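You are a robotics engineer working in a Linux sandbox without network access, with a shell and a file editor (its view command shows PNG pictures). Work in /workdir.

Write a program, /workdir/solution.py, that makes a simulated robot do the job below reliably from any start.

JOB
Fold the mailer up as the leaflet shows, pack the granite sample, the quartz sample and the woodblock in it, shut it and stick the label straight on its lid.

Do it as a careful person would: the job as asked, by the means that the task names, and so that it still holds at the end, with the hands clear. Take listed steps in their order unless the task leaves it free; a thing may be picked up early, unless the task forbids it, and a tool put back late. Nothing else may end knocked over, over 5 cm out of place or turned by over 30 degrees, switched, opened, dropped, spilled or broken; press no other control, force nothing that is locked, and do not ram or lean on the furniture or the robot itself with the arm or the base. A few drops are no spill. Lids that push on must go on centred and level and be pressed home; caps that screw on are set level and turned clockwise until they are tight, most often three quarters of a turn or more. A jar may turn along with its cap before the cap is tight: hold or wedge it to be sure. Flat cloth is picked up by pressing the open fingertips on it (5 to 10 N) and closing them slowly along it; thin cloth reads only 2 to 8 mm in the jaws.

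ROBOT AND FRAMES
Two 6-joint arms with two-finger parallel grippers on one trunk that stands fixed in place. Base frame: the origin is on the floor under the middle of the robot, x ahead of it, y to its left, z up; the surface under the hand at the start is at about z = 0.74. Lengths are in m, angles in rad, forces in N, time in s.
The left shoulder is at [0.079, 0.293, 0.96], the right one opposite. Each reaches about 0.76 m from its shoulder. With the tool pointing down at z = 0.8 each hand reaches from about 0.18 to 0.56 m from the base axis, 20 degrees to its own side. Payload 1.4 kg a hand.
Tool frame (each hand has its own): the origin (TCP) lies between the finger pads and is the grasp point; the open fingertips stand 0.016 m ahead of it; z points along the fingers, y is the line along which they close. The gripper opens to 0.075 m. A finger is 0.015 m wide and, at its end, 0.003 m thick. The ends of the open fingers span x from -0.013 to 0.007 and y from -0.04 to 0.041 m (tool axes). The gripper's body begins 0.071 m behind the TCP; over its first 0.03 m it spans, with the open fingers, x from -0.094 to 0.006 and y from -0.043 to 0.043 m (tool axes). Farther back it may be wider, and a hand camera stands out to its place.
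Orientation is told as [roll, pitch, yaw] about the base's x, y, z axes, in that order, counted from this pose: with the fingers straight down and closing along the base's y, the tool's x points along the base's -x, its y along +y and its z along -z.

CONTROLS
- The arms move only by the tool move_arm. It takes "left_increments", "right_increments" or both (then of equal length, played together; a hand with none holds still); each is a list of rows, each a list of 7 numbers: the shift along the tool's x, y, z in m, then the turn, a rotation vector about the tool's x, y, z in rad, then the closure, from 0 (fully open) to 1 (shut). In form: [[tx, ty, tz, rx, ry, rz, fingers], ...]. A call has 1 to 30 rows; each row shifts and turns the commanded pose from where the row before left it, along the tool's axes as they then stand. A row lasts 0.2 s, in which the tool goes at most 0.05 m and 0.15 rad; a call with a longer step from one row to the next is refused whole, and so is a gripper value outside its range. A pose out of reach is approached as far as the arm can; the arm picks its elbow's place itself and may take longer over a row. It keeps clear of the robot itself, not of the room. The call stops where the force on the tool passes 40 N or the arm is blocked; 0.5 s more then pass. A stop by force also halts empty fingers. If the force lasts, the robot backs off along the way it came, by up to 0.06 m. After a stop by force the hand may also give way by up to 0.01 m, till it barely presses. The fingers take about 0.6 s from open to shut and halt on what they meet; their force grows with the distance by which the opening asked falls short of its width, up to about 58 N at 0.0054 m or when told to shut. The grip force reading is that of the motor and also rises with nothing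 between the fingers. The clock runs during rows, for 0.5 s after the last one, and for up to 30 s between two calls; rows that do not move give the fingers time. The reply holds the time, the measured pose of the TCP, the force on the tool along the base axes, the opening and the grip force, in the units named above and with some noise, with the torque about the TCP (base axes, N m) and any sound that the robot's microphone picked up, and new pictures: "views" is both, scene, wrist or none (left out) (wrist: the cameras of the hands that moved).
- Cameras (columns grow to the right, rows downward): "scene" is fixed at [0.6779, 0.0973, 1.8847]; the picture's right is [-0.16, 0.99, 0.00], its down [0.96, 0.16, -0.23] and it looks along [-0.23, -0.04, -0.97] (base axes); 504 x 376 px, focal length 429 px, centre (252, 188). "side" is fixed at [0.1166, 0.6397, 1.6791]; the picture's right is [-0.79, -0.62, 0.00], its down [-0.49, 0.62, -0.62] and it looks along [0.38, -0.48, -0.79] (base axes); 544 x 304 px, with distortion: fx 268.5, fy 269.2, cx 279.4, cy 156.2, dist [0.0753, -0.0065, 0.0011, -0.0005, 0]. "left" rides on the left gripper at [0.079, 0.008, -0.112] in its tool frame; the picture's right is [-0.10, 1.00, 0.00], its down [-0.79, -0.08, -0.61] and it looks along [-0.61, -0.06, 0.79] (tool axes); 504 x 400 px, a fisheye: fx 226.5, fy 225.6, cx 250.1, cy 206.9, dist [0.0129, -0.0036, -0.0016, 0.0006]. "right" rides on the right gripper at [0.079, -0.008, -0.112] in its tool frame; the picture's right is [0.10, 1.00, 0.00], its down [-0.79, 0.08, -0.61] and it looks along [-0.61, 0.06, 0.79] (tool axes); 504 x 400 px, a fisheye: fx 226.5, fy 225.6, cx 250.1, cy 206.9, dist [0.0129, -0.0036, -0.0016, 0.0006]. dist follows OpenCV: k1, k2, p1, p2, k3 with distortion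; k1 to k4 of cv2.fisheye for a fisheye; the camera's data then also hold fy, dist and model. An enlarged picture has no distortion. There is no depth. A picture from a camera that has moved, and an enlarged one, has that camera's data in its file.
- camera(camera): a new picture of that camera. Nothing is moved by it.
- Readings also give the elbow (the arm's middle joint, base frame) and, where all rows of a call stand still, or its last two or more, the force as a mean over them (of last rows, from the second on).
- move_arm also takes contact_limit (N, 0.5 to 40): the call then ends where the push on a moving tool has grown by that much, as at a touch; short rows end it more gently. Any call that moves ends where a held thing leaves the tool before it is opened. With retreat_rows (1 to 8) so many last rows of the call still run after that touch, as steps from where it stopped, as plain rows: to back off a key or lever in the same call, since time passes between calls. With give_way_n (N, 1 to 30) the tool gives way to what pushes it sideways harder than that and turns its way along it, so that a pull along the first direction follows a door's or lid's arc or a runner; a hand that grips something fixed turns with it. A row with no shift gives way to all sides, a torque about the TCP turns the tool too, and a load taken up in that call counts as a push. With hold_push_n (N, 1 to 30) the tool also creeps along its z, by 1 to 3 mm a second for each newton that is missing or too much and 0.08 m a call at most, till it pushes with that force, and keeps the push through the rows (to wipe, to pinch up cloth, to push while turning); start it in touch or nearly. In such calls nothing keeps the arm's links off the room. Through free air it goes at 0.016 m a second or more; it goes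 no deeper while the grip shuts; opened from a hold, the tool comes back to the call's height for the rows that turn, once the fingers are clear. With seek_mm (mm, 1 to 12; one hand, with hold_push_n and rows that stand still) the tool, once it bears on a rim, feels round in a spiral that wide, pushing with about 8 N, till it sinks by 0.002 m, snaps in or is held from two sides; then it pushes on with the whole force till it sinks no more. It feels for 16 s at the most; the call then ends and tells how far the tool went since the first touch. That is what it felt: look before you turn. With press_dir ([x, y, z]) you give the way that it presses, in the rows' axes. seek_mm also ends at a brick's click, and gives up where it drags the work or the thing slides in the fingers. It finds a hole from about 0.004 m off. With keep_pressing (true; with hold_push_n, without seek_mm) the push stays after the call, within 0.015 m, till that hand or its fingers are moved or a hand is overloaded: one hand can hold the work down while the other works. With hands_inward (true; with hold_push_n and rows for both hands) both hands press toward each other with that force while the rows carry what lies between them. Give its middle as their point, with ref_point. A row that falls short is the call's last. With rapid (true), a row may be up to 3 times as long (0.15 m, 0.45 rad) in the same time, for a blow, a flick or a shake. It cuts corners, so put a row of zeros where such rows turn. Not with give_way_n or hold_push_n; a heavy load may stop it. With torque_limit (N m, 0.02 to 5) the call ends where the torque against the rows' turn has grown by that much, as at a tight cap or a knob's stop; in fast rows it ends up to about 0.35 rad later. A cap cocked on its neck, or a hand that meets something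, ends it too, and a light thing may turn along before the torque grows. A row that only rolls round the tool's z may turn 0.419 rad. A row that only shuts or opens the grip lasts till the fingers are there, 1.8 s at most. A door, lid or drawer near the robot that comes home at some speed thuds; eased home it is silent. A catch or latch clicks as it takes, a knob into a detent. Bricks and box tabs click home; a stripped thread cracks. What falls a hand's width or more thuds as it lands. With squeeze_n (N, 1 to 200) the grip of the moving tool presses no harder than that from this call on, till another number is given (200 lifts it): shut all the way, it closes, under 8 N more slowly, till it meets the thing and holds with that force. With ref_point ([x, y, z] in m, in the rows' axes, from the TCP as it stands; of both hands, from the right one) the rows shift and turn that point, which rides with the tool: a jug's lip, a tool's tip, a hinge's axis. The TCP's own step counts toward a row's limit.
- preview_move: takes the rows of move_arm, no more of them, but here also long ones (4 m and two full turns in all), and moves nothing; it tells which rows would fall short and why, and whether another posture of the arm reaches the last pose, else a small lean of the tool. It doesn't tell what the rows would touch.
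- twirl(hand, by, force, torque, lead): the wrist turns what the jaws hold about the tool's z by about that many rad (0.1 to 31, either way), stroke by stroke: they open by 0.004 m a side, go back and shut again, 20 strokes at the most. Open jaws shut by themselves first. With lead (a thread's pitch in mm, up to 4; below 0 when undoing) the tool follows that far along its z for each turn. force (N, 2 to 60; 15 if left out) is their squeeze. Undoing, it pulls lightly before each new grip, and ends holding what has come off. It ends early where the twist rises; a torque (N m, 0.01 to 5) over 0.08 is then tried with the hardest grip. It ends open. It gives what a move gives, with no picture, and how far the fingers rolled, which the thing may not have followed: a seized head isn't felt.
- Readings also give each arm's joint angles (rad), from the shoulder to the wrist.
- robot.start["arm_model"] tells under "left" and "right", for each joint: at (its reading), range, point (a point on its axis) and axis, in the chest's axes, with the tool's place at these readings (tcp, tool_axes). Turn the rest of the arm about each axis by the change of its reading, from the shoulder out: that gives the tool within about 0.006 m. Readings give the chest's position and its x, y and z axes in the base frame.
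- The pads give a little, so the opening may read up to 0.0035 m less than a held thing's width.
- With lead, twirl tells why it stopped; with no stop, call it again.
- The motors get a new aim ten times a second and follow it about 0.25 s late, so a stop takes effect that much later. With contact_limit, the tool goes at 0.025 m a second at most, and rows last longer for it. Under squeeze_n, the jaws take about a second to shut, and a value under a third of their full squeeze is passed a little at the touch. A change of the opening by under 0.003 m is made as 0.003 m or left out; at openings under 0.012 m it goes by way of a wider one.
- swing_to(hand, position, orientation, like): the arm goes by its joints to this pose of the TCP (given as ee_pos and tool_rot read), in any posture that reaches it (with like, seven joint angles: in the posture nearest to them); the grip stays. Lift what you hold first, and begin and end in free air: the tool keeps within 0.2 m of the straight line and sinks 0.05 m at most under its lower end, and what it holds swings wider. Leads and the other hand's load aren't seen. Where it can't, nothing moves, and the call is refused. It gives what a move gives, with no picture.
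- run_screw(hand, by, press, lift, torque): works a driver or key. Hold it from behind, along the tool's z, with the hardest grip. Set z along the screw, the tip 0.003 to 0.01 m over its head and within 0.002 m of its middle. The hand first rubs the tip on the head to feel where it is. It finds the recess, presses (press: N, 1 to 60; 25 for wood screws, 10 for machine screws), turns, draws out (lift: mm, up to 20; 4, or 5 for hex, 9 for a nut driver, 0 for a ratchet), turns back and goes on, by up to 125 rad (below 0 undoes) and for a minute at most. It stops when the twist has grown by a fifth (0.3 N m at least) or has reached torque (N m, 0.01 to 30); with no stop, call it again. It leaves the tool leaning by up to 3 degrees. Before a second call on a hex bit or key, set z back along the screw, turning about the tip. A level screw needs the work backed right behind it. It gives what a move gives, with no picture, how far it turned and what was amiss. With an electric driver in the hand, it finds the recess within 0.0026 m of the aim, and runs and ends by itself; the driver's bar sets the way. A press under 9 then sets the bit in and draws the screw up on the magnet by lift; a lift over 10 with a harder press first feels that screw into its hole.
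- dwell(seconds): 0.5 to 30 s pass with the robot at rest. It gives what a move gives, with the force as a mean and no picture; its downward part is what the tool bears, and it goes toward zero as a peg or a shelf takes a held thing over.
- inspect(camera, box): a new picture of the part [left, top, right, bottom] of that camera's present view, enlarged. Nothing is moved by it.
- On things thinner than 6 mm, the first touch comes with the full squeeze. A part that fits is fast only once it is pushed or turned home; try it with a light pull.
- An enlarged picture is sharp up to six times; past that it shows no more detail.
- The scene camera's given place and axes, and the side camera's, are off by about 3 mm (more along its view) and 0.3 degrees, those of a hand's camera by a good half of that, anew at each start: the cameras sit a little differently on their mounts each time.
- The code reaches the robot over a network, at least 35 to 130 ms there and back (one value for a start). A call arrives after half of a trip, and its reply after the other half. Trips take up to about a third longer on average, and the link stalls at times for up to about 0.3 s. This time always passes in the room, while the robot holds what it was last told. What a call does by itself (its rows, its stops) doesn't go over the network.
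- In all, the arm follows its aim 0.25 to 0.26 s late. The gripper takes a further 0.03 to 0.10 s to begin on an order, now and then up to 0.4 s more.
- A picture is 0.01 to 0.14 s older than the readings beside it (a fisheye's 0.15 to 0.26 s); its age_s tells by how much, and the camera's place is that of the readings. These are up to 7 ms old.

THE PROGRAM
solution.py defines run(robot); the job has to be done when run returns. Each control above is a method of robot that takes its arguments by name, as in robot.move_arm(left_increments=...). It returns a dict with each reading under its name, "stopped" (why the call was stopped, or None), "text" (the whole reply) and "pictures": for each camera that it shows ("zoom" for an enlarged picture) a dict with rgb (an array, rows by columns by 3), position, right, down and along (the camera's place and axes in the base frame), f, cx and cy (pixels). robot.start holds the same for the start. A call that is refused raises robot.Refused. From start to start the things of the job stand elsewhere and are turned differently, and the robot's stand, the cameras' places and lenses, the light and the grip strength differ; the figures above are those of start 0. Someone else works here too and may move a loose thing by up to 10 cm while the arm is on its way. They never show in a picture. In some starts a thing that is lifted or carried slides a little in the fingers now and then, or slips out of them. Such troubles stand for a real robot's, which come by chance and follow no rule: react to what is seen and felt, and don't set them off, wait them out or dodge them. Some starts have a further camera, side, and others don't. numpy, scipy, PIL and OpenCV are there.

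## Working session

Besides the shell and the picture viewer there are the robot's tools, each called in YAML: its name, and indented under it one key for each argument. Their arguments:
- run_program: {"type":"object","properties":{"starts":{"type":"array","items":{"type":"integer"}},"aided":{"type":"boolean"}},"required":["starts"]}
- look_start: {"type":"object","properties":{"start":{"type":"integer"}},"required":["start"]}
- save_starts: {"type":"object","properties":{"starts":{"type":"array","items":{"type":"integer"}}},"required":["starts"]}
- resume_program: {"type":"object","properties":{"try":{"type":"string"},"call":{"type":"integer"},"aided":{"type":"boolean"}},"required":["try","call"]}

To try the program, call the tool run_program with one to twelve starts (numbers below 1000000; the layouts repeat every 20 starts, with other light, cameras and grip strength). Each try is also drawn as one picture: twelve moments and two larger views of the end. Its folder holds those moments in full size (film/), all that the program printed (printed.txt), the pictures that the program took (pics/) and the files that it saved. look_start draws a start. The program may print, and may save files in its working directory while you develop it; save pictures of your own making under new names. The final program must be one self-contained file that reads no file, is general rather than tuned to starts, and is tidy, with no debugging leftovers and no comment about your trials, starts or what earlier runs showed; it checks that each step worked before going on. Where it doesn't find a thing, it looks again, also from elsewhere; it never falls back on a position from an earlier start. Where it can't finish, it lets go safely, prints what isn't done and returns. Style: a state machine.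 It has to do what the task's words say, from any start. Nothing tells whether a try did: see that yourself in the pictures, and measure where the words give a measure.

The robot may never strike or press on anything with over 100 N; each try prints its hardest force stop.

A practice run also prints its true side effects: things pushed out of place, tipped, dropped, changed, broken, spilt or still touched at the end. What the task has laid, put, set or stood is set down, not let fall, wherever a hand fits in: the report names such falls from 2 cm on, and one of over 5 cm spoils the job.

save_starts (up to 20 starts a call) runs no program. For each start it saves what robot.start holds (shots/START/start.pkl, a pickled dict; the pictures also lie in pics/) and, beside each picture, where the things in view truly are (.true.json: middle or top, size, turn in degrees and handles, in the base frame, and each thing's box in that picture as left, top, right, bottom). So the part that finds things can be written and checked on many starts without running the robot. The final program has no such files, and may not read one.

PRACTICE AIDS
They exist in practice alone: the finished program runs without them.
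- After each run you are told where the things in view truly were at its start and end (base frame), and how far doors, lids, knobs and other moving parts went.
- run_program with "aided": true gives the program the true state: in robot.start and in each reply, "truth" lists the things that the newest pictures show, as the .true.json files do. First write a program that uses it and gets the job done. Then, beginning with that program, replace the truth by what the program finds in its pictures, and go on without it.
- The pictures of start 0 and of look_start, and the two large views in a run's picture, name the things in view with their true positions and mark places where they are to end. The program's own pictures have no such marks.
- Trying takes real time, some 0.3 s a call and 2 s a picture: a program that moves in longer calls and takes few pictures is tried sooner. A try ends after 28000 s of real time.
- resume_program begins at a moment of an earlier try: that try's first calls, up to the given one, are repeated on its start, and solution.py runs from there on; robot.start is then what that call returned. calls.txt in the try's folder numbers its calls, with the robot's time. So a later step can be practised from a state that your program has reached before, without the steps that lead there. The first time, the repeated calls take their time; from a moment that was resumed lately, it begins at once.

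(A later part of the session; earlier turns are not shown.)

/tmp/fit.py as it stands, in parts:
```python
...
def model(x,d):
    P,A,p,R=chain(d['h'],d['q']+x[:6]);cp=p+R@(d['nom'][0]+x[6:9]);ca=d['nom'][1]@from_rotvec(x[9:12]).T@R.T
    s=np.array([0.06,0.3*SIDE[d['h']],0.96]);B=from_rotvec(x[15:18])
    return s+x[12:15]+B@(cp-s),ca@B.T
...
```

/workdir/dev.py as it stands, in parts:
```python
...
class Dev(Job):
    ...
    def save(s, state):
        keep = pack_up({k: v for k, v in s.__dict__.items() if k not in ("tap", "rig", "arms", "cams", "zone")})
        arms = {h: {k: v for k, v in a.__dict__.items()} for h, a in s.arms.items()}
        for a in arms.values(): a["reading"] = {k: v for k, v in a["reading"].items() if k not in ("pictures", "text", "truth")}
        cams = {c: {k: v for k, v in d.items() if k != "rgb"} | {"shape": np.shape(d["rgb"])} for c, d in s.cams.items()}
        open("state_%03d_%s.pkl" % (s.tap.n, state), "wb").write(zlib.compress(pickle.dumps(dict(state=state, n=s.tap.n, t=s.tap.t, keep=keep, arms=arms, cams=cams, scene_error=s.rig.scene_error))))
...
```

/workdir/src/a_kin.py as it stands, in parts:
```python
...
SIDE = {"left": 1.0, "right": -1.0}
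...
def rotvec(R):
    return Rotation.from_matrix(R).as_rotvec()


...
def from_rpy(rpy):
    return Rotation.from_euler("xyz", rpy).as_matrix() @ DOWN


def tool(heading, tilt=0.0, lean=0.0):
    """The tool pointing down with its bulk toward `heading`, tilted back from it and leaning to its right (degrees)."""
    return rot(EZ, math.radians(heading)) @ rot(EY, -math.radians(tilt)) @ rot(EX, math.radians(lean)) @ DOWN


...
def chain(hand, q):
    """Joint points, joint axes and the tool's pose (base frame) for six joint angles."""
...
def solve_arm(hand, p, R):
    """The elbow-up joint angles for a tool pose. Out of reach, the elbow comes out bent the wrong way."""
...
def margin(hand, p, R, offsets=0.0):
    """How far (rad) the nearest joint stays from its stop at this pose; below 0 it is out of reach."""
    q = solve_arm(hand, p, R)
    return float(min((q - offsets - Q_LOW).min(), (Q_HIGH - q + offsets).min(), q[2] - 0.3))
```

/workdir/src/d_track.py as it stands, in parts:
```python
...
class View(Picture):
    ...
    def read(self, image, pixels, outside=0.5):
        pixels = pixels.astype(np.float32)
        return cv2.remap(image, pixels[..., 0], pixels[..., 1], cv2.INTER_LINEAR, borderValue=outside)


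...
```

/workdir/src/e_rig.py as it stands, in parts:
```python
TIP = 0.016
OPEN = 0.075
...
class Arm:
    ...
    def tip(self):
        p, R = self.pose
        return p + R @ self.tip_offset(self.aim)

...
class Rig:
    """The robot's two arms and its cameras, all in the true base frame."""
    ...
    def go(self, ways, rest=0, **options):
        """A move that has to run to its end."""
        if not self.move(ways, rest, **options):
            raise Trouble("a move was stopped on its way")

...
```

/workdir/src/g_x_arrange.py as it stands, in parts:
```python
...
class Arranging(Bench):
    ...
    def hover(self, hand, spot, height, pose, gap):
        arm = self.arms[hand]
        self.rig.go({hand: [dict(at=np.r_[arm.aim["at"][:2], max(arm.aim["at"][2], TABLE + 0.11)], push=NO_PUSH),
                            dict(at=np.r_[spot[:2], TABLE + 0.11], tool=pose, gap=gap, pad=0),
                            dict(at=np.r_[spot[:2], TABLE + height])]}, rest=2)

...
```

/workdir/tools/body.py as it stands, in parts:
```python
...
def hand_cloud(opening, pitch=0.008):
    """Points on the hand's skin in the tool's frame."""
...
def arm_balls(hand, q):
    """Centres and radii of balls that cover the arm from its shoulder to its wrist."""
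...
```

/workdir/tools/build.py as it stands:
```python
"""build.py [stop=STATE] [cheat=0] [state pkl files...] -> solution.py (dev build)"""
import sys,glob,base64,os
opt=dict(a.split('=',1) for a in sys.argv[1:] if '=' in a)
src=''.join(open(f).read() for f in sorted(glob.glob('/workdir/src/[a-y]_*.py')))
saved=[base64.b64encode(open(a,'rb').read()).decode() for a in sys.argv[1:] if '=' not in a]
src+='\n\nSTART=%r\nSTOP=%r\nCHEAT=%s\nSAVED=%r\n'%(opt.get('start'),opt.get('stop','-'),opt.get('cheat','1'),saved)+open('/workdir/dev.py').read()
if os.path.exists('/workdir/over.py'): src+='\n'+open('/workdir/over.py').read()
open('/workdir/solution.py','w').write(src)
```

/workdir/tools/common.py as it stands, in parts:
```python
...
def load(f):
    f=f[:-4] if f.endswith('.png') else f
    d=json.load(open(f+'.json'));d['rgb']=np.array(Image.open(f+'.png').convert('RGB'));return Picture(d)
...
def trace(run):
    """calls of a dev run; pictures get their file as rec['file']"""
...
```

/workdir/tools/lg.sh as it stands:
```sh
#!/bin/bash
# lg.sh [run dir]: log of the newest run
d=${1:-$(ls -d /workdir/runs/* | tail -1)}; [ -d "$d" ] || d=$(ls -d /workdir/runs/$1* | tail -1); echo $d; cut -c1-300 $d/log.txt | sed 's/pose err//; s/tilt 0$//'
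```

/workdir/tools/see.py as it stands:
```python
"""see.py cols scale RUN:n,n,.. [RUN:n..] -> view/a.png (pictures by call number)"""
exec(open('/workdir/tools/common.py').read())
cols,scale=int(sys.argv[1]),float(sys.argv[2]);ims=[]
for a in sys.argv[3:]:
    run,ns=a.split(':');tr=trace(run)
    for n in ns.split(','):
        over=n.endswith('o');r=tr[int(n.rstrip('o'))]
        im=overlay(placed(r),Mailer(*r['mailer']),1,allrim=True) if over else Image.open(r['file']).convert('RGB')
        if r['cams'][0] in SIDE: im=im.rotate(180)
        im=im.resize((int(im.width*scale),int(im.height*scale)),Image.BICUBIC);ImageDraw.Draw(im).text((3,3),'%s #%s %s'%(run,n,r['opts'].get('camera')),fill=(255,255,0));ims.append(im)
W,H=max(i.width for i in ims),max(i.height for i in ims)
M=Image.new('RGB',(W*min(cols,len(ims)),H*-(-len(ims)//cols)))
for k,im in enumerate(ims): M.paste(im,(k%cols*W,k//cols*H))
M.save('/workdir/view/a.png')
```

```bash
cd /workdir && grep -h -B2 -A2 TEXT runs/048_start*/log.txt | cut -c1-250 | grep -v "^slid\|^TROUBLE\|^--"; echo; grep -h "stroke (" runs/048_start{1,5,6,8,9,12,16}/log.txt; tools/lg.sh runs/048_start18 | tail -22 | cut -c1-200; grep -l "stroke\|to_edge" runs/0[23]*/log.txt | head
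```

```text
  stroke (0.354 0.051 -94) -> (0.345 0.050 -90) miss [3.1 1.1] -1.7
== front_wall #74 t126
   TEXT #76 right hand out of reach, approached as far as the arm can: row 3 (row 3: the arm would meet the robot's body; short by 0.004 m and 0.017 rad)
failed #77 t130 r [  43 -110   24] d[0 0 0] F[0 0 1] w75.0/0 |  | pose err [-0.1  1.6 -0.9] 0.3 tilt 0
  stroke (0.309 0.058 -85) -> (0.297 0.050 -90) miss [3.  3.8] 2.6
== front_wall #55 t91
   TEXT #57 right hand out of reach, approached as far as the arm can: row 1 (row 1: the arm would meet the robot's body; short by 0.003 m and 0.017 rad)
failed #58 t95 r [  39 -105   48] d[0 0 0] F[ 0 -1  0] w74.5/0 |  | pose err [-0.9 -2.  -0.9] 0.6 tilt 0
== clear #52 t86
== to_edge #53 t88
   TEXT #56 right hand out of reach, approached as far as the arm can: row 17 (row 17: the arm would meet the robot's body; short by 0.015 m and 0.0 rad)
failed #57 t98 r [ 108 -129    4] d[ 1 -3 -1] F[ 0 -3 -3] w0.0/38 |  | pose err [22.1 88.2  0.5] 8.8 tilt 0
== clear #42 t65
== to_edge #43 t66
   TEXT #45 right hand out of reach, approached as far as the arm can: row 5 (row 5: the arm would meet the robot's body; short by 0.01 m and 0.0 rad)
failed #46 t73 r [ 68 188  57] d[0 0 0] F[ 0  1 -2] w0.0/44 |  | pose err [-0.4 -3.7  0.5] 0.3 tilt 0
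  stroke (0.354 0.100 -90) -> (0.297 0.050 -90) miss [ 0. -0.] 0.0
== front_wall #92 t153
   TEXT #94 right hand out of reach, approached as far as the arm can: row 1 (row 1: the arm would meet the robot's body; short by 0.009 m and 0.017 rad)
failed #95 t156 r [  40 -107   54] d[0 0 0] F[0 0 0] w74.8/0 |  | pose err [-27.  -26.   -0.5] -53.0 tilt 0
  stroke (0.360 0.131 -117) -> (0.297 0.050 -90) miss [0. 0.] 0.0
== front_wall #73 t127
   TEXT #75 right hand out of reach, approached as far as the arm can: row 1 (row 1: the arm would meet the robot's body; short by 0.014 m and 0.035 rad)
failed #76 t131 r [  39 -108   58] d[0 0 0] F[0 0 0] w75.0/0 |  | pose err [ 30.  -23.   -0.5] 13.0 tilt 0
  stroke (0.315 0.103 -88) -> (0.297 0.050 -90) miss [ 0. -0.] 0.0
== front_wall #110 t192
   TEXT #112 right hand out of reach, approached as far as the arm can: row 2 (row 2: the arm would meet the robot's body; short by 0.023 m and 0.07 rad)
failed #113 t196 r [  37 -104   47] d[0 0 0] F[ 1 -1 -1] w74.9/0 |  | pose err [-75.  -43.   -0.5] -55.0 tilt 0
  look #70 right n=205  pose err [-1.5  0.2  0.6] 0.8 tilt 0
hold l [-3 30  5] d[-1 -1  3] F[  2   0 -22] w0.0/37
   TEXT #72 right hand out of reach, approached as far as the arm can: row 1 (row 1: the arm would meet the robot's body; short by 0.011 m and 0.0 rad)
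failed #73 t117 r [  41 -103   22] d[0 0 0] F[1 0 0] w74.9/0 l [-3 30  5] d[0 0 3] F[  0  -1 -23] w0.0/38 |  | pose err [-1.5  0.2  1.6] 0.8 tilt 0
== clear #42 t65
== to_edge #43 t66
   TEXT #46 right hand out of reach, approached as far as the arm can: row 14 (row 14: the arm would meet the robot's body; short by 0.005 m and 0.0 rad)
failed #47 t76 r [ -52 -136    7] d[-1 -1 -1] F[-2 -1 -4] w0.0/43 |  | pose err [57.7 19.4 -0.5] 9.8 tilt 0

  stroke (0.349 0.118 -74) -> (0.297 0.050 -90) miss [12.5  8.5] 4.9
  stroke (0.309 0.058 -85) -> (0.297 0.050 -90) miss [3.  3.8] 2.6
  stroke (0.360 0.131 -117) -> (0.297 0.050 -90) miss [0. 0.] 0.0
  stroke (0.490 -0.029 14) -> (0.422 0.000 -21) miss [-4.9  0.4] 4.8
  stroke (0.417 0.001 -16) -> (0.359 0.045 -55) miss [0. 0.] 0.0
  stroke (0.359 0.045 -55) -> (0.310 0.100 -90) miss [4.6 3.3] 1.9
  stroke (0.315 0.103 -88) -> (0.297 0.050 -90) miss [ 0. -0.] 0.0
  stroke (0.340 0.088 -82) -> (0.344 0.050 -90) miss [-0.7  8. ] 2.7
  stroke (0.343 0.058 -87) -> (0.344 0.050 -90) miss [-0.1 -0.5] -0.3
  stroke (0.355 0.003 29) -> (0.423 0.059 29) miss [-14.3 -13.2] 0.8
  stroke (0.409 0.046 30) -> (0.392 0.054 -11) miss [-2.7  5.1] 3.6
  stroke (0.389 0.059 -7) -> (0.364 0.070 -50) miss [-6.  1.] 2.0
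  stroke (0.358 0.071 -48) -> (0.354 0.100 -90) miss [ 0. -0.] 0.0
  stroke (0.354 0.100 -90) -> (0.297 0.050 -90) miss [ 0. -0.] 0.0
runs/048_start18
== survey #0 t0
== calibrate #5 t9
== plan #37 t58
  stock #41 [('0.365,-0.200', '1,2,-0'), ('0.538,0.429', '0,3,0'), ('0.390,0.476', '1,3,-2')] 0,1,0  [-2.2  0.5  0.5] -0.5 
== clear #42 t66
  drag 0.538,0.429 -> 0.596,0.445
slid l [-234  165   20] d[ 0 -3  2] F[ 0  3 -6] w0.0/42
  stock #51 [('0.365,-0.201', '1,1,-2'), ('0.593,0.443', '1,3,0'), ('0.390,0.475', '1,2,0')] 0,2,0  [-2.2  0.5  0.5] -0.5 
== clear #52 t87
  drag 0.365,-0.201 -> 0.365,-0.291
TROUBLE the sample no longer lies where it was
failed #55 t91 r [ 386 -128   50] d[-1 -1 -2] F[0 0 0] w0.0/46 |  |  [-2.2  0.5  0.5] -0.5 
runs/021_start2/log.txt
```

```bash
cd /workdir && ls old exp; ls runs/022_start2 | head -30; grep -n "def stroke" -A45 runs/030_start2/solution.py | head -90
```

```text
exp:
base.py
e1.py
e10.py
e11.py
e12.py
e13.py
e2.py
e3.py
e4.py
e5.py
e6.py
e7.py
e8.py
e9.py
flap.py

old:
cam.py
kin.py
calls.txt
film
film.png
log.txt
pics
printed.txt
solution.py
state_110_to_middle.pkl
state_116_ears.pkl
state_163_sides.pkl
trace.pkl
831:    def stroke(self, goal):
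832-        """Slides and turns the flat blank to a pose close by, with a fingertip of each hand pressed on it."""
833-        start, turn = self.mailer, wrap(goal.yaw - self.mailer.yaw)
834-        count = math.ceil(max(abs(turn) / 0.06, np.linalg.norm(goal.p - start.p) / 0.012, 3))
835-        poses = []
836-        for t in np.linspace(0, 1, count + 1):
837-            R = rot(EZ, start.yaw + turn * t)
838-            poses.append(Mailer(start.at(0, 47, 0) * (1 - t) + goal.at(0, 47, 0) * t - R[:, 1] * 47 * MM, R))
839-        spots = [(s * u, v) for s in (-1, 1) for u, v in ((140, 20), (75, 30), (70, 90), (65, 190))] + [(0, 200)]
840-        if start.angles["front"] < 5:
841-            spots += [(-75, -30), (75, -30), (-70, -90), (70, -90), (0, -85)]
842-        paths = [np.array([pose.at(u, v, CARD + 1) for pose in poses]) for u, v in spots]
843-
844-        def merit(left, right):
845-            reach = max(np.linalg.norm(path - SHOULDER[hand], axis=1).max() for hand, path in zip(SIDE, (left, right)))
846-            nearest = min(left[:, 0].min(), right[:, 0].min()) - self.edge
847-            return min((left - right)[:, 1].min() - 0.14, 0.62 - reach, 2 * (nearest - 0.02))
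848-
849-        chosen = dict(zip(SIDE, max(((a, b) for a in paths for b in paths), key=lambda pair: merit(*pair))))
850-        ways = {}
851-        for hand, path in chosen.items():
852-            far = path[np.argmax(np.linalg.norm(path - SHOULDER[hand], axis=1))]
853-            R = tool(-15 * SIDE[hand], np.interp(np.linalg.norm((far - SHOULDER[hand])[:2]), (0.36, 0.6), (5, 38)))
854-            ways[hand] = [dict(at=path[0] + 0.09 * EZ, tool=R, gap=0.0, pad=0), dict(at=path[0] + 0.014 * EZ)]
855-        self.rig.go(ways)
856-        for hand, path in chosen.items():
857-            ways[hand] = [dict(at=path[0], pace=0.004), dict(push=-5 * EZ, rows=2)]
858-            for before, at in zip(path, path[1:]):
859-                slide = at - before
860-                ways[hand].append(dict(at=at, push=2.5 * slide / (np.linalg.norm(slide) + 0.002) - 5 * EZ))
861-        self.rig.go(ways, rest=1)
862-        self.note("slid")
863-        for _ in range(3):
864-            short = {hand: (path[-1] - self.arms[hand].tip) * (1, 1, 0) for hand, path in chosen.items()}
865-            if max(map(np.linalg.norm, short.values())) < 0.004:
866-                break
867-            self.rig.go({hand: [dict(at=self.arms[hand].aim["at"] + 1.3 * short[hand], rows=2)] for hand in SIDE}, rest=1)
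868-            self.note("slid")
869-        self.rig.go({hand: [dict(at=np.r_[arm.tip[:2], arm.aim["at"][2]], push=NO_PUSH, rows=2),
870-                            dict(at=arm.tip + 0.09 * EZ)] for hand, arm in self.arms.items()})
871-        self.mailer = goal
872-
873-    def place(self, goal):
874-        for _ in range(3):
875-            self.stroke(goal)
876-            self.hand = "right"
```

```bash
cd /workdir && cat > /tmp/b.py <<'E'
exec(open('/workdir/tools/common.py').read());exec(open('/workdir/tools/body.py').read())
import re
for d in sorted(glob.glob('/workdir/runs/0*')):
    if not os.path.exists(d+'/trace.pkl'): continue
    try:
        recs=[]
        with open(d+'/trace.pkl','rb') as f:
            while True:
                try: recs.append(pickle.load(f))
                except EOFError: break
    except Exception as e: continue
    for r in recs:
        m=re.search(r"(left|right) hand out of reach.*robot's body.*",r.get('text',''))
        if m:
            h=m[1];p=np.array(r[h+'_ee_pos']);R=from_rpy(r[h+'_tool_rot']);w=r[h+'_width']
            c=hand_cloud(w);C=c@R.T+p;B=arm_balls(h,solve_arm(h,p,R))
            dd=lambda P:np.linalg.norm(np.maximum(np.abs(P-[0,0,0.865])-[0.13,0.39,0.025],0),axis=1)
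            i=dd(C).argmin();k=(dd(B[8:,:3])-B[8:,3]).argmin();J=chain(h,solve_arm(h,p,R))[0]
            print(d[14:],r['n'],h,'tcp',p,'hand %.0f'%(dd(C)[i]*1000),C[i],c[i]*1000,'arm %.0f'%((dd(B[8:,:3])-B[8:,3])[k]*1000),B[8+k,:3],'minx',C[C[:,0].argmin()])
E
python /tmp/b.py; python - <<'E'
import pickle
s=pickle.load(open('/workdir/shots/2/start.pkl','rb'));print(s['text'][:3000]); print([k for k in s])
E
```

```text
t: 0.0
left_ee_pos: [0.2383, 0.4935, 0.9848]
left_tool_rot: [0.012, 0.002, 0.002]
left_wrist_force: [-1.0, -0.9, -0.5]
left_ft_torque: [0.01, -0.05, 0.04]
left_width: 0.075
left_finger_force: 0.1
left_joint angles: [-0.71, 0.08, 0.0, 1.723, 1.332, 1.581, -0.709]
left_elbow: [0.0911, 0.3271, 1.223]
right_ee_pos: [0.3175, -0.1013, 0.9547]
right_tool_rot: [-0.002, 0.003, 0.0]
right_wrist_force: [0.7, 0.6, 0.4]
right_ft_torque: [0.02, -0.02, 0.01]
right_width: 0.075
right_finger_force: 0.1
right_joint angles: [0.583, 0.347, 0.0, 1.515, 1.283, 1.571, 0.583]
right_elbow: [0.1519, -0.2391, 1.2079]
chest position: [0.0, 0.0001, 0.96]
chest axes: [[1.0, 0.0, 0.0], [0.0, 1.0, 0.0], [0.0, 0.0, 1.0]]
['stopped', 'text', 't', 'left_ee_pos', 'left_tool_rot', 'left_wrist_force', 'left_ft_torque', 'left_width', 'left_finger_force', 'left_joint angles', 'left_elbow', 'right_ee_pos', 'right_tool_rot', 'right_wrist_force', 'right_ft_torque', 'right_width', 'right_finger_force', 'right_joint angles', 'right_elbow', 'chest position', 'chest axes', 'pictures', 'arm_model']Traceback (most recent call last):
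  File "/tmp/b.py", line 13, in <module>
    m=re.search(r"(left|right) hand out of reach.*robot's body.*",r.get('text',''))
                                                                  ^^^^^
AttributeError: 'list' object has no attribute 'get'
```

```bash
cd /workdir && python tools/see.py 3 1.3 048_start0:77,78,79 048_start12:57,58,59 2>&1 | tail -3
```

```text
(no output)
```

```bash
cd /workdir && sed -i "s/    for r in recs:/    for r in [r for r in recs if isinstance(r,dict)]:/" /tmp/b.py && python /tmp/b.py
```

```text
031_start2 160 left tcp [0.2879 0.0806 0.8123] hand 13 [0.1429 0.0327 0.8646] [ 104.   19. -122.] arm 101 [0.2471 0.0565 0.9778] minx [0.1429 0.0327 0.8646]
036_start2 234 left tcp [0.359  0.1589 0.7546] hand 85 [0.2133 0.1402 0.8215] [ 104.  -19. -122.] arm 154 [0.3209 0.1616 0.947 ] minx [0.2133 0.1402 0.8215]
048_start0 76 right tcp [0.2468 0.035  0.7983] hand 34 [0.1639 0.0254 0.835 ] [  7.   64.5 -64. ] arm 47 [0.1902 0.0601 0.9589] minx [0.1639 0.0254 0.835 ]
048_start1 57 right tcp [0.2454 0.0018 0.8089] hand 34 [0.164  0.0849 0.8683] [-94.    64.25 -64.  ] arm 87 [0.2314 0.0479 0.9741] minx [0.164  0.0849 0.8683]
048_start12 56 right tcp [ 0.3183 -0.082   0.763 ] hand 46 [ 0.1762 -0.1053  0.836 ] [ 104.   19. -122.] arm 128 [ 0.2976 -0.0976  0.9332] minx [ 0.1762 -0.1053  0.836 ]
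048_start13 45 right tcp [0.3033 0.1876 0.8126] hand 23 [0.1529 0.1608 0.8649] [ 104.   19. -122.] arm 111 [0.2591 0.172  0.9782] minx [0.1529 0.1608 0.8649]
048_start16 94 right tcp [0.2321 0.0035 0.8112] hand 30 [0.16   0.0916 0.8755] [-94.   64.4 -64. ] arm 87 [0.2289 0.0474 0.9776] minx [0.16   0.0916 0.8755]
048_start5 75 right tcp [0.2232 0.0038 0.8165] hand 29 [ 0.1586 -0.0001  0.8807] [  7.   64.5 -64. ] arm 89 [0.2266 0.0452 0.9835] minx [ 0.1586 -0.0001  0.8807]
048_start6 112 right tcp [ 0.2346 -0.      0.8044] hand 38 [0.1676 0.092  0.8688] [-94.    64.45 -64.  ] arm 86 [0.2322 0.0423 0.9712] minx [0.1676 0.092  0.8688]
048_start8 72 right tcp [0.2546 0.0184 0.7886] hand 37 [0.1653 0.1045 0.8298] [-94.    64.45 -64.  ] arm 41 [0.1953 0.0532 0.9464] minx [0.1653 0.1045 0.8298]
048_start9 46 right tcp [0.3116 0.0363 0.7581] hand 45 [0.1747 0.0128 0.8403] [ 104.   19. -122.] arm 130 [0.3002 0.0343 0.9298] minx [0.1747 0.0128 0.8403]
```

View /workdir/view/a.png

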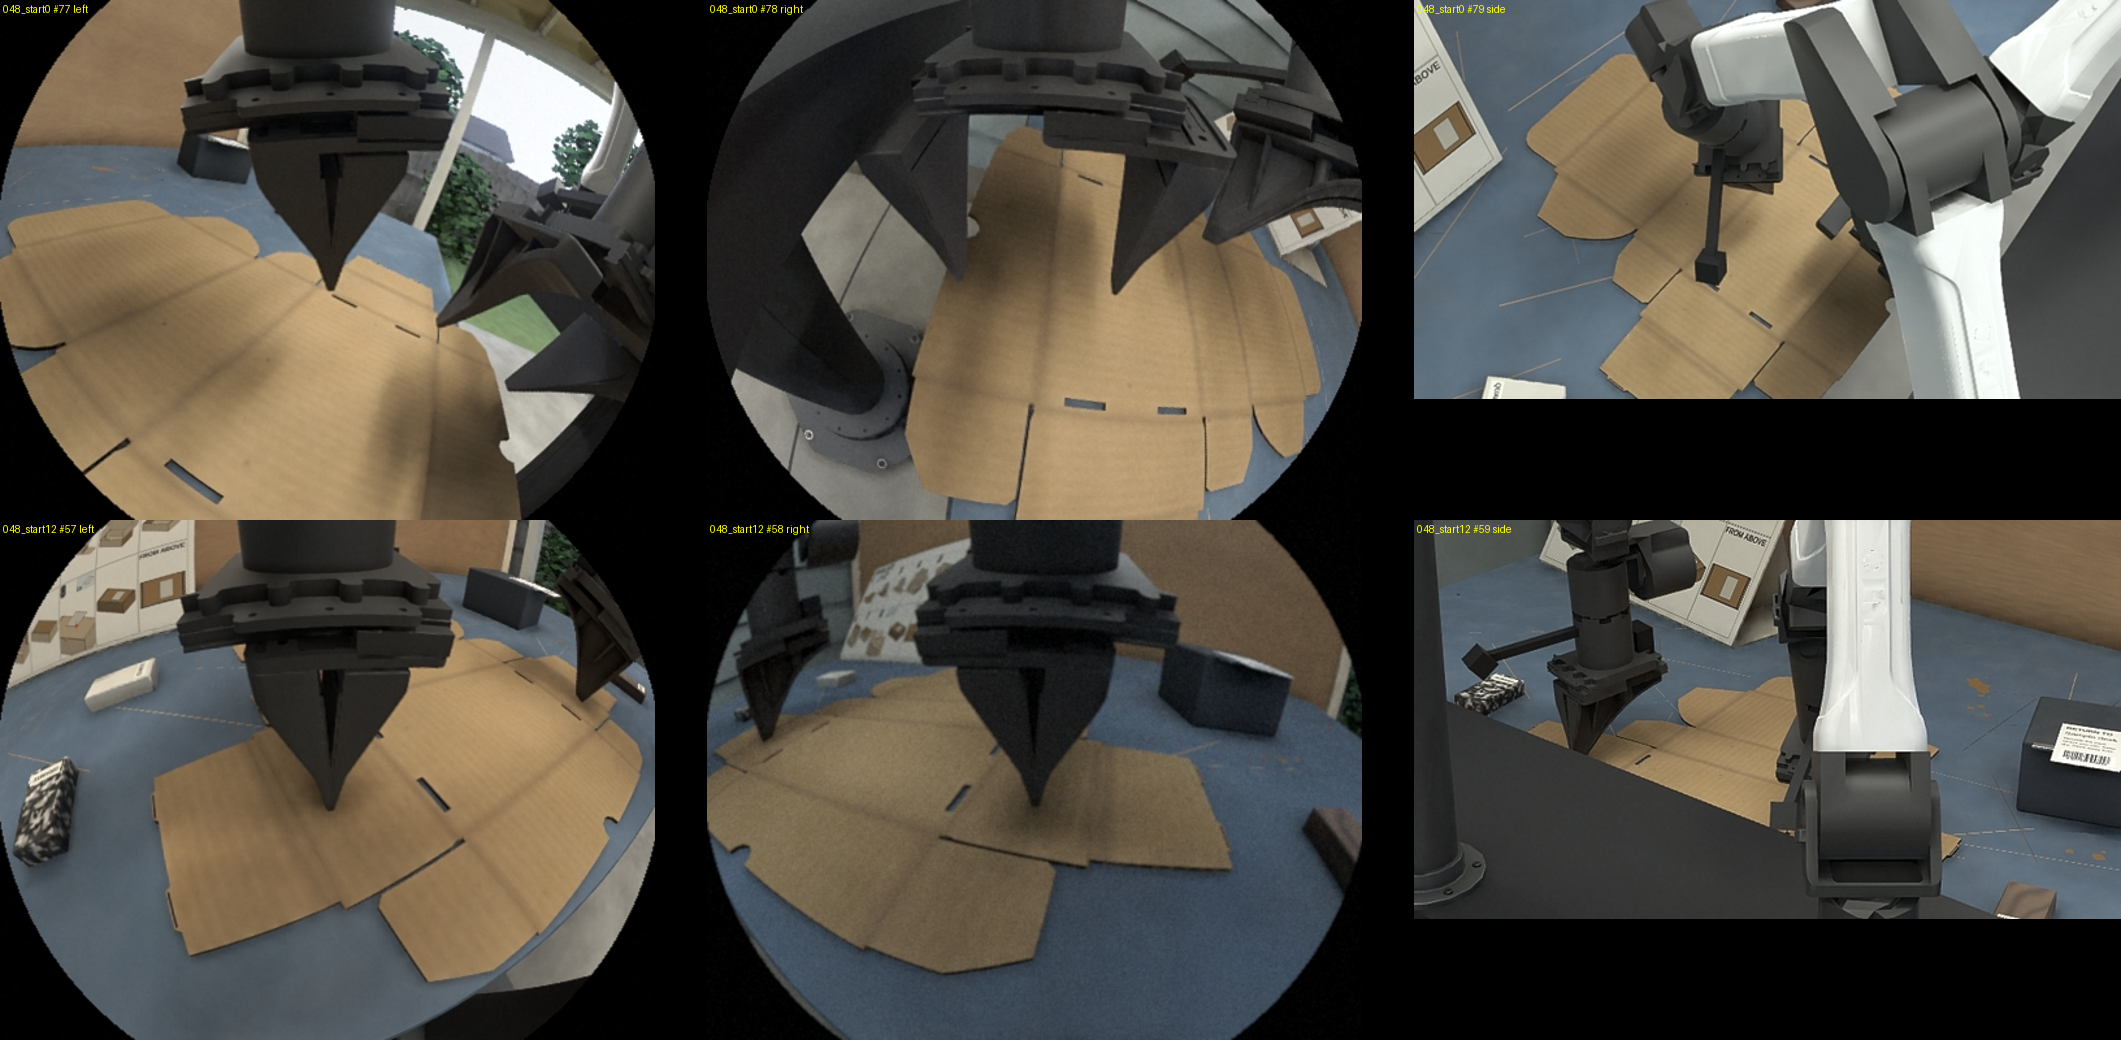

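```bash
cd /workdir
cat > over.py <<'E'
def run(robot):
    rig = Rig(robot); rs = np.random.RandomState(1); out = []
    rig.go({h: [dict(at=np.array([0.21, 0.46 * s, 0.93]), tool=tool(40 * s), pad=0)] for h, s in SIDE.items()})
    rig.go({"right": [dict(at=np.array([0.38, -0.05, 0.86]), tool=tool(50, 15), pad=0)]}, rest=3)
    p0, R0 = rig.arms["right"].commanded
    for k in range(700):
        kind = k % 3
        h, t, l = (rs.uniform(60, 115), rs.uniform(0, 40), rs.uniform(-20, 15)) if kind else (rs.uniform(-20, 100), rs.uniform(0, 45), rs.uniform(-20, 20))
        gap = rs.choice([0.075, 0.075, 0.03]) if kind else 0.0
        R = tool(h, t, l); p = np.array([0.36, rs.uniform(-0.1, 0.12), rs.uniform(0.735, 0.80) if kind else rs.uniform(0.75, 0.9)])
        q = p - (0.22, 0, 0)
        if min(margin("right", p + (q - p) * s, R) for s in np.linspace(0, 1, 6)) < 0.05: continue
        c = float(1 - gap / OPEN)
        rows = [[*map(float, R0.T @ (p - p0)), *map(float, rotvec(R0.T @ R)), c], [*map(float, R.T @ (q - p)), 0, 0, 0, c]]
        try: text = robot.preview_move(right_increments=rows)["text"]
        except Exception as e: text = "EXC %s" % e
        out.append(((h, t, l), gap, p, q, text))
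    pickle.dump(out, open("probe.pkl", "wb")); print(len(out)); print(out[0][-1]); print(out[1][-1])
E
python tools/build.py
```

```text
(no output)
```

run_program:
  starts: [2]
  aided: true

```text
start 2: the program ran to its end; ended at 58 s after 681 calls; force stops 0; side effects: none; picture: runs/049_start2/film.png
truly, at the start (base frame, m): mailer middle [0.415, 0.061, 0.741], turned -70.0 degrees; granite sample middle [0.54, 0.474, 0.749], turned 45.0 degrees; mailer inside top [0.418, 0.063, 0.743], turned -70.0 degrees; quartz sample middle [0.612, 0.324, 0.749], turned 15.0 degrees; woodblock middle [0.342, -0.261, 0.749], turned -23.0 degrees; label middle [0.596, -0.253, 0.815], turned -88.0 degrees; mailer right front ear middle [0.373, -0.088, 0.741], turned to -0.0 degrees (shut 90.0, open 0.0); mailer front wall middle [0.33, 0.031, 0.741], turned to 0.0 degrees (shut 90.0, open 0.0); mailer right outer wall middle [0.46, -0.066, 0.741], turned to -0.0 degrees (shut 90.0, open 0.0); mailer right wall top middle [0.472, -0.099, 0.741], turned to 0.0 degrees (shut 90.0, open 0.0); mailer right inner wall middle [0.484, -0.131, 0.741], turned to 0.0 degrees (shut 90.0, open 0.0); mailer right back ear middle [0.541, -0.027, 0.741], turned to 0.0 degrees (shut 90.0, open 0.0); mailer left front ear middle [0.288, 0.15, 0.741], turned to -0.0 degrees (shut 90.0, open 0.0); mailer back wall middle [0.5, 0.092, 0.741], turned to -0.0 degrees (shut 90.0, open 0.0); mailer left inner wall middle [0.345, 0.253, 0.741], turned to 0.0 degrees (shut 90.0, open 0.0); mailer left outer wall middle [0.369, 0.188, 0.741], turned to -0.0 degrees (shut 90.0, open 0.0)
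truly, at the end (base frame, m): mailer middle [0.415, 0.061, 0.741], turned -70.0 degrees; granite sample middle [0.54, 0.474, 0.749], turned 45.0 degrees; mailer inside top [0.418, 0.063, 0.743], turned -70.0 degrees; quartz sample middle [0.612, 0.324, 0.749], turned 15.0 degrees; woodblock middle [0.342, -0.261, 0.749], turned -23.0 degrees; label middle [0.596, -0.253, 0.815], turned -88.0 degrees; mailer right front ear middle [0.373, -0.088, 0.741], turned to -0.0 degrees (shut 90.0, open 0.0); mailer right outer wall middle [0.46, -0.066, 0.741], turned to -0.0 degrees (shut 90.0, open 0.0); mailer front wall middle [0.33, 0.031, 0.741], turned to 0.0 degrees (shut 90.0, open 0.0); mailer right wall top middle [0.472, -0.099, 0.741], turned to 0.0 degrees (shut 90.0, open 0.0); mailer right inner wall middle [0.484, -0.131, 0.741], turned to 0.0 degrees (shut 90.0, open 0.0); mailer right back ear middle [0.541, -0.027, 0.741], turned to 0.0 degrees (shut 90.0, open 0.0); mailer back wall middle [0.5, 0.092, 0.741], turned to -0.0 degrees (shut 90.0, open 0.0); mailer left front ear middle [0.288, 0.15, 0.741], turned to -0.0 degrees (shut 90.0, open 0.0); mailer left outer wall middle [0.369, 0.188, 0.741], turned to -0.0 degrees (shut 90.0, open 0.0); mailer right lid wing middle [0.623, 0.014, 0.741], turned to 0.0 degrees (shut 90.0, open 0.0)
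truly, parts that move: mailer right front ear turns from 90 (shut) to 0 (open) degrees: -0 at the start, -0 to -0 on the way, -0 at the end; mailer front wall turns from 90 (shut) to 0 (open) degrees: 0 at the start, 0 to 0 on the way, 0 at the end; mailer right outer wall turns from 90 (shut) to 0 (open) degrees: -0 at the start, -0 to -0 on the way, -0 at the end; mailer right wall top turns from 90 (shut) to 0 (open) degrees: 0 at the start, 0 to 0 on the way, 0 at the end; mailer right inner wall turns from 90 (shut) to 0 (open) degrees: 0 at the start, 0 to 0 on the way, 0 at the end; mailer right back ear turns from 90 (shut) to 0 (open) degrees: 0 at the start, 0 to 0 on the way, 0 at the end; mailer left front ear turns from 90 (shut) to 0 (open) degrees: -0 at the start, -0 to -0 on the way, -0 at the end; mailer back wall turns from 90 (shut) to 0 (open) degrees: -0 at the start, -0 to -0 on the way, -0 at the end
679
right hand would fall short: row 2 (row 2: the arm would meet the robot's body; short by 0.174 m and 0.0 rad; no clear posture reaches the last pose from here)
right hand would fall short: row 2 (row 2: the arm would meet the robot's body; short by 0.094 m and 0.0 rad; no clear posture reaches the last pose from here)
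```

```bash
cd /workdir && mv over.py exp/probe_body.py && cat > /tmp/fit.py <<'E'
exec(open('/workdir/tools/common.py').read());exec(open('/workdir/tools/body.py').read())
import re,collections
D=pickle.load(open('/workdir/runs/049_start2/probe.pkl','rb'))
print(collections.Counter(re.sub(r'[\d.]+','N',d[-1]) for d in D))
rows=[]
for (h,t,l),gap,p,q,text in D:
    m=re.search(r"row 2: the arm would meet the robot's body; short by ([\d.]+)",text)
    if m and 'row 1' not in text: rows.append((h,t,l,gap,q[0]+float(m[1]),p[1],p[2]))
rows=np.array(rows);np.save('/tmp/rows.npy',rows)
print(len(rows),np.unique(np.round(rows[:,4],3))[:60])
res=[]
for h,t,l,gap,x,y,z in rows:
    R=tool(h,t,l);p=np.array([x,y,z]);c=hand_cloud(gap);C=c@R.T+p;B=arm_balls('right',solve_arm('right',p,R))
    dd=lambda P:np.linalg.norm(np.maximum(np.abs(P-[0,0,0.865])-[0.13,0.39,0.025],0),axis=1)
    i=dd(C).argmin();res.append((dd(C)[i]*1000,*C[i]*1000,*c[i]*1000,(dd(B[8:,:3])-B[8:,3]).min()*1000))
res=np.array(res);np.set_printoptions(precision=0)
for name,sel in (('cam',res[:,4]>60),('finger',(res[:,4]<60)&(res[:,6]>-66)),('rest',(res[:,4]<60)&(res[:,6]<=-66))):
    print(name,sel.sum(),np.percentile(res[sel,0],[0,5,25,50,75,95,100]))
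    for z0 in range(780,930,15):
        s=sel&(res[:,3]>=z0)&(res[:,3]<z0+15)
        if s.any(): print('  z',z0,s.sum(),'x',np.percentile(res[s,1],[0,25,50,75,100]))
E
python /tmp/fit.py
```

```text
Counter({"right hand would fall short: row N (row N: the arm would meet the robot's body; short by N m and N rad; no clear posture reaches the last pose from here)": 625, 'every row is in reach': 38, "right hand would fall short: row N (row N: the arm would meet the robot's body; short by N m and N rad; no clear posture reaches the last pose from here; it does with the tool turned by [-N, N, N] rad about the base axes)": 7, "right hand would fall short: row N (row N: the arm would meet the robot's body; short by N m and N rad; another posture of the arm reaches the last pose)": 3, "right hand would fall short: row N (row N: the arm would meet the robot's body; short by N m and N rad; no clear posture reaches the last pose from here; it does with the tool turned by [-N, N, -N] rad about the base axes)": 2, "right hand would fall short: row N (row N: the arm would meet the robot's body; short by N m and N rad; no clear posture reaches the last pose from here; it does with the tool turned by [N, -N, N] rad about the base axes)": 2, "right hand would fall short: row N (row N: the arm would meet the robot's body; short by N m and N rad; no clear posture reaches the last pose from here; it does with the tool turned by [N, N, N] rad about the base axes)": 1, "right hand would fall short: row N (row N: the arm would meet the robot's body; short by N m and N rad; no clear posture reaches the last pose from here; it does with the tool turned by [N, -N, -N] rad about the base axes)": 1})
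641 [0.144 0.146 0.157 0.164 0.169 0.171 0.172 0.173 0.174 0.175 0.176 0.177 0.178 0.179 0.18  0.181 0.183 0.184 0.185 0.186 0.188 0.189 0.19  0.191 0.192 0.194 0.195 0.196 0.197 0.198 0.199 0.2   0.201
 0.202 0.203 0.204 0.205 0.207 0.208 0.209 0.21  0.211 0.212 0.213 0.214 0.215 0.216 0.217 0.218 0.219 0.22  0.221 0.222 0.223 0.224 0.225 0.226 0.227 0.228 0.229]
cam 231 [ 0.  0. 17. 24. 32. 44. 53.]
  z 780 1 x [151. 151. 151. 151. 151.]
  z 795 7 x [148. 150. 151. 155. 161.]
  z 810 17 x [149. 151. 152. 162. 168.]
  z 825 34 x [147. 150. 155. 161. 177.]
  z 840 46 x [146. 148. 153. 160. 174.]
  z 855 37 x [ 51. 147. 155. 161. 172.]
  z 870 30 x [ 33. 120. 147. 157. 183.]
  z 885 42 x [ 30. 107. 129. 156. 182.]
  z 900 15 x [ 50. 104. 126. 137. 176.]
  z 915 2 x [ 84.  93. 102. 111. 120.]
finger 320 [ 0. 23. 32. 34. 42. 55. 60.]
  z 795 4 x [162. 162. 162. 164. 169.]
  z 810 24 x [160. 163. 164. 166. 186.]
  z 825 101 x [161. 163. 164. 166. 186.]
  z 840 58 x [160. 162. 163. 182. 186.]
  z 855 38 x [156. 161. 162. 163. 185.]
  z 870 37 x [129. 158. 160. 176. 184.]
  z 885 32 x [132. 151. 157. 170. 185.]
  z 900 17 x [135. 145. 151. 163. 176.]
  z 915 8 x [157. 162. 163. 173. 177.]
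rest 90 [ 0. 37. 47. 50. 53. 56. 60.]
  z 810 4 x [174. 174. 176. 178. 182.]
  z 825 20 x [175. 179. 180. 184. 190.]
  z 840 17 x [173. 178. 180. 184. 187.]
  z 855 16 x [159. 178. 180. 183. 185.]
  z 870 21 x [167. 172. 178. 182. 184.]
  z 885 10 x [109. 174. 177. 179. 183.]
  z 900 2 x [173. 174. 175. 175. 176.]
```

```bash
cd /workdir && cat > /tmp/fit2.py <<'E'
exec(open('/workdir/tools/common.py').read())
from scipy.optimize import least_squares
rows=np.load('/tmp/rows.npy');np.set_printoptions(precision=1)
Rs=np.array([tool(*r[:3]) for r in rows]);P=rows[:,4:7]*1000;G=rows[:,3]*1000
def seg(a,b,n=6): return np.linspace(a,b,n)
names='X0 Z0 Z1 r fy fh fx0 fx1 by bh0 bh1 bx0 bx1 cx ch cr cy wr'.split()
x0=np.array([130,840,880,30, 27,80,-94,7, 55,75,105,-96,7, 88,138,16,19, 45.])
def parts(x):
    X0,Z0,Z1,r,fy,fh,fx0,fx1,by,bh0,bh1,bx0,bx1,cx,ch,cr,cy,wr=x
    fin=np.concatenate([seg(a,b) for a,b in (((-5,2,0),(-54,19,52)),((-54,19,52),(fx0,fy,68)),((7,2,0),(7,19,52)),((7,19,52),(fx1,fy,68)),((fx0,fy,68),(fx1,fy,68)),((fx0,fy,fh),(fx1,fy,fh)))])
    body=np.concatenate([seg((bx0,s*by,h),(bx1,s*by,h)) for s in (-1,1) for h in np.linspace(bh0,bh1,3)]+[seg((xx,-by,h),(xx,by,h)) for xx in (bx0,bx1) for h in (bh0,bh1)])
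    cam=np.array([(cx+a,s*cy,ch+b) for a,b in ((cr,0),(0,cr),(-cr,0),(0,-cr)) for s in (-1,0,1)]+[(k,0,138) for k in range(0,80,10)])
    out=[]
    def dist(c):
        c=c*(1,1,-1)+(0,0,16);W=np.einsum('nij,nkj->nki',Rs,c)+P[:,None]
        dx=W[...,0]-X0;dz=np.maximum(Z0-W[...,2],W[...,2]-Z1)
        return (np.hypot(np.maximum(dx,0),np.maximum(dz,0))+np.minimum(np.maximum(dx,dz),0)).min(1)-r
    f=np.concatenate([fin[None]*(1,s,1)+G[:,None,None]*(0,s*.5,0) for s in (-1,1)],1)
    n=len(P);b=lambda c:np.broadcast_to(c,(n,*c.shape))
    return np.array([dist(f),dist(b(body)),dist(b(cam)),dist(b(np.array([(-44,0,h) for h in (130,150,166.)])))-wr])
f=lambda x:np.r_[parts(x).min(0),(x-x0)*0.05]
s=least_squares(f,x0,loss='soft_l1',f_scale=1.5,diff_step=1e-3);print(dict(zip(names,np.round(s.x))))
p=parts(s.x);e=p.min(0);k=p.argmin(0)
for i in range(4): print(i,(k==i).sum(),np.percentile(e[k==i],[0,5,25,50,75,95,100]) if (k==i).any() else '')
print(np.c_[rows[:,:3],G,P,e,k][np.abs(e)>8][:30])
E
python /tmp/fit2.py
```

```text
{'X0': np.float64(120.0), 'Z0': np.float64(808.0), 'Z1': np.float64(850.0), 'r': np.float64(45.0), 'fy': np.float64(25.0), 'fh': np.float64(80.0), 'fx0': np.float64(-88.0), 'fx1': np.float64(5.0), 'by': np.float64(61.0), 'bh0': np.float64(63.0), 'bh1': np.float64(84.0), 'bx0': np.float64(-91.0), 'bx1': np.float64(6.0), 'cx': np.float64(96.0), 'ch': np.float64(149.0), 'cr': np.float64(0.0), 'cy': np.float64(-0.0), 'wr': np.float64(30.0)}
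0 201 [-21.3  -1.7  -0.6   0.    0.6   1.8  12. ]
1 345 [-11.9  -4.2  -1.1   0.1   1.2   8.1  32.5]
2 93 [-18.  -13.   -1.7  -0.3   1.3   5.4  11.8]
3 2 [-4.1 -3.9 -3.  -1.8 -0.6  0.3  0.6]
[[ 94.9  24.    7.7   0.  207.  -30.6 853.   16.6   1. ]
 [-11.1   4.3 -13.5   0.  185.  -21.6 764.3 -18.    2. ]
 [ 23.3  43.1  19.5   0.  144.  -14.8 875.4 -19.    0. ]
 [ 55.2  32.  -12.3   0.  190.  -84.9 881.9  11.4   1. ]
 [ 62.8  39.2  -5.8   0.  192.  -12.7 879.4  11.8   1. ]
 [ 90.1  32.    2.2   0.  203.  -33.  875.2  22.9   1. ]
 [ 94.    5.6 -14.8   0.  200.  -64.7 880.5  15.4   1. ]
 [ -2.4  18.7   1.    0.  195.  -38.  789.3 -12.8   2. ]
 [ 57.8   7.6 -14.    0.  196.   13.1 881.3  16.9   1. ]
 [  1.7  28.4  19.2   0.  194.   92.5 817.8 -12.4   2. ]
 [ 39.6   0.5  -1.2   0.  197.  -41.5 854.1  14.4   1. ]
 [ 16.   28.1   5.9   0.  212.  -84.2 809.5 -14.    2. ]
 [ 36.6  38.1  14.6   0.  204.  -52.  843.8  -9.2   2. ]
 [ 17.6  41.1  -3.    0.  199.   67.7 844.3 -13.7   2. ]
 [ 96.    6.9  15.8   0.  209.  -31.6 832.3  17.2   1. ]
 [ 44.   38.4  15.3   0.  208.  112.  840.8 -13.4   2. ]
 [ 29.3  10.1   8.9   0.  194.   31.2 841.3  11.7   1. ]
 [-15.2  10.2 -18.8   0.  157.  -76.5 873.8 -12.7   0. ]
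 [ 57.9  32.2   1.    0.  198.   44.7 872.   15.1   1. ]
 [ 79.1  40.3   5.8   0.  202.  106.5 873.2  17.5   1. ]
 [ 36.3  15.3   8.2   0.  146.  -50.3 876.7 -21.3   0. ]
 [ 56.2  39.6  16.1   0.  202.  -32.4 863.   11.8   2. ]
 [ 34.9  34.    5.1   0.  216.  -33.2 828.2 -10.5   2. ]
 [ 83.   42.6   6.2   0.  207.   87.9 861.4   8.4   1. ]
 [ 83.5  27.3  -1.5   0.  205.   26.2 871.2  16.9   1. ]
 [ 61.1  35.8 -18.4   0.  219.  -41.8 854.3 -11.9   1. ]
 [ 29.8   6.2  16.7   0.  194.   68.2 826.5  10.5   1. ]
 [-13.    5.9  18.    0.  178.   -3.2 872.8   8.5   0. ]
 [ 78.8  25.3  16.3   0.  207.  -63.2 864.9  32.5   1. ]
 [  9.9  35.7   8.8   0.  198.  -45.9 833.2 -10.9   2. ]]
```

```bash
cd /workdir && cat > /tmp/f3.py <<'E'
exec(open('/workdir/tools/common.py').read())
rows=np.load('/tmp/rows.npy');np.set_printoptions(precision=0)
out=[]
for h,t,l,g,x,y,z in rows:
    R=tool(h,t,l);tip=np.array([x,y,z])+R@[0,g/2,TIP]
    if g>0 and tip[2]<0.742: out.append((h,t,l,g*1000,*tip*1000))
out=np.array(out);print(out[np.argsort(out[:,4])][:60])
E
python /tmp/f3.py
```

```text
[[ 92.  16.  14.  75. 175. 114. 737.]
 [ 89.  34.  11.  75. 175.  42. 737.]
 [ 76.   9.  14.  75. 176. -38. 734.]
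 [ 76.  15.  14.  75. 178. -47. 733.]
 [ 95.  16.  12.  75. 179.  37. 738.]
 [ 74.   5.   7.  75. 185. -32. 742.]
 [ 89.  24.   4.  75. 186. -32. 732.]
 [103.  16.  13.  75. 187. -18. 737.]
 [ 97.  13.   7.  75. 189.   3. 729.]
 [ 71.  11.   6.  75. 189.  42. 736.]
 [ 93.  30.   2.  75. 190. 109. 725.]
 [ 87.  25.   0.  75. 191. -49. 742.]
 [ 73.  22.   6.  75. 191. -46. 727.]
 [ 66.  21.   8.  75. 191.   5. 733.]
 [100.  21.   6.  75. 192. 103. 725.]
 [ 63.   9.   2.  75. 192. 114. 728.]
 [ 83.   6.  -1.  75. 192. 115. 741.]
 [ 81.  25.   3.  75. 192.  12. 740.]
 [ 64.  14.   5.  75. 193.  33. 730.]
 [110.  35.   5.  75. 193. 100. 740.]
 [ 96.  10.   3.  75. 194. 106. 739.]
 [ 89.  36.  -3.  75. 195.  96. 729.]
 [ 62.   3.  -3.  75. 195. 107. 739.]
 [ 61.  24.   9.  75. 196.  -2. 740.]
 [ 89.  30.  -4.  75. 196. -59. 720.]
 [ 86.  33.  -3.  75. 196. -38. 739.]
 [ 73.   1.  13.  30. 197.  36. 730.]
 [ 94.  10.  -2.  75. 198. -22. 732.]
 [ 94.  35.  -4.  75. 198.  10. 726.]
 [ 61.  11.  15.  30. 199. 126. 725.]
 [ 93.   3.  12.  30. 200. -16. 734.]
 [ 83.  14.  -5.  75. 200.  -3. 737.]
 [ 80.  37.  -2.  75. 200.  67. 732.]
 [ 64.  19.  -0.  75. 201.  49. 736.]
 [ 84.  33.  -6.  75. 202. 111. 738.]
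 [114.  34.  -0.  75. 202. -65. 736.]
 [ 75.  10.  10.  30. 203.  96. 734.]
 [ 74.   4. -18.  75. 203. -87. 715.]
 [ 94.  26.  -7.  75. 203.  80. 723.]
 [ 82.   2. -10.  75. 203. -78. 736.]
 [ 93.  20.  -8.  75. 204.  12. 720.]
 [ 95.   2.  -4.  75. 204.  73. 738.]
 [ 76.  35.  -5.  75. 204.  33. 724.]
 [109.  35.  -4.  75. 204. -69. 737.]
 [113.  27.   2.  75. 204.  64. 726.]
 [106.   1.   6.  75. 205.  54. 741.]
 [ 92.  25. -10.  75. 206.  62. 720.]
 [104.  20.  -2.  75. 206. -84. 720.]
 [ 74.   1. -12.  75. 206.  64. 727.]
 [ 85.  37. -10.  75. 206.  57. 736.]
 [ 71.  30. -11.  75. 208.  31. 718.]
 [ 72.  37.  -4.  75. 208.  90. 734.]
 [ 69.  34.  -5.  75. 208.  61. 727.]
 [ 83.  39. -11.  75. 208. 128. 728.]
 [101.  21.  -6.  75. 209. -15. 737.]
 [ 93.  14. -11.  75. 209.   7. 733.]
 [101.  33. -10.  75. 210. -78. 717.]
 [ 78.  31. -15.  75. 210. 132. 714.]
 [ 86.  17. -16.  75. 211. -72. 714.]
 [ 70.  32.  11.  30. 212.  58. 736.]]
```

```bash
cd /workdir && sed -i 's/G=rows\[:,3\]\*1000/G=rows[:,3]*0+75/; s/ 55,75,105,-96,7,/ 43,75,105,-96,7,/' /tmp/fit2.py && python /tmp/fit2.py | cut -c1-700 | sed 's/np.float64//g' | head -22
```

```text
{'X0': (183.0), 'Z0': (781.0), 'Z1': (878.0), 'r': (-19.0), 'fy': (24.0), 'fh': (87.0), 'fx0': (-93.0), 'fx1': (3.0), 'by': (63.0), 'bh0': (71.0), 'bh1': (79.0), 'bx0': (-89.0), 'bx1': (5.0), 'cx': (86.0), 'ch': (137.0), 'cr': (18.0), 'cy': (1.0), 'wr': (30.0)}
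0 250 [-2.7 -1.5 -0.7 -0.   0.7  1.5  3.3]
1 300 [-1.8 -1.1 -0.4 -0.1  0.4  1.   2.7]
2 85 [-2.4 -1.7 -0.8  0.   1.1  2.5  4.1]
3 6 [-9.1 -7.9 -3.4  0.   3.1  4.7  4.9]
[[ 73.5  36.4 -18.5  75.  244.  -99.4 739.2  -9.1   3. ]]
```

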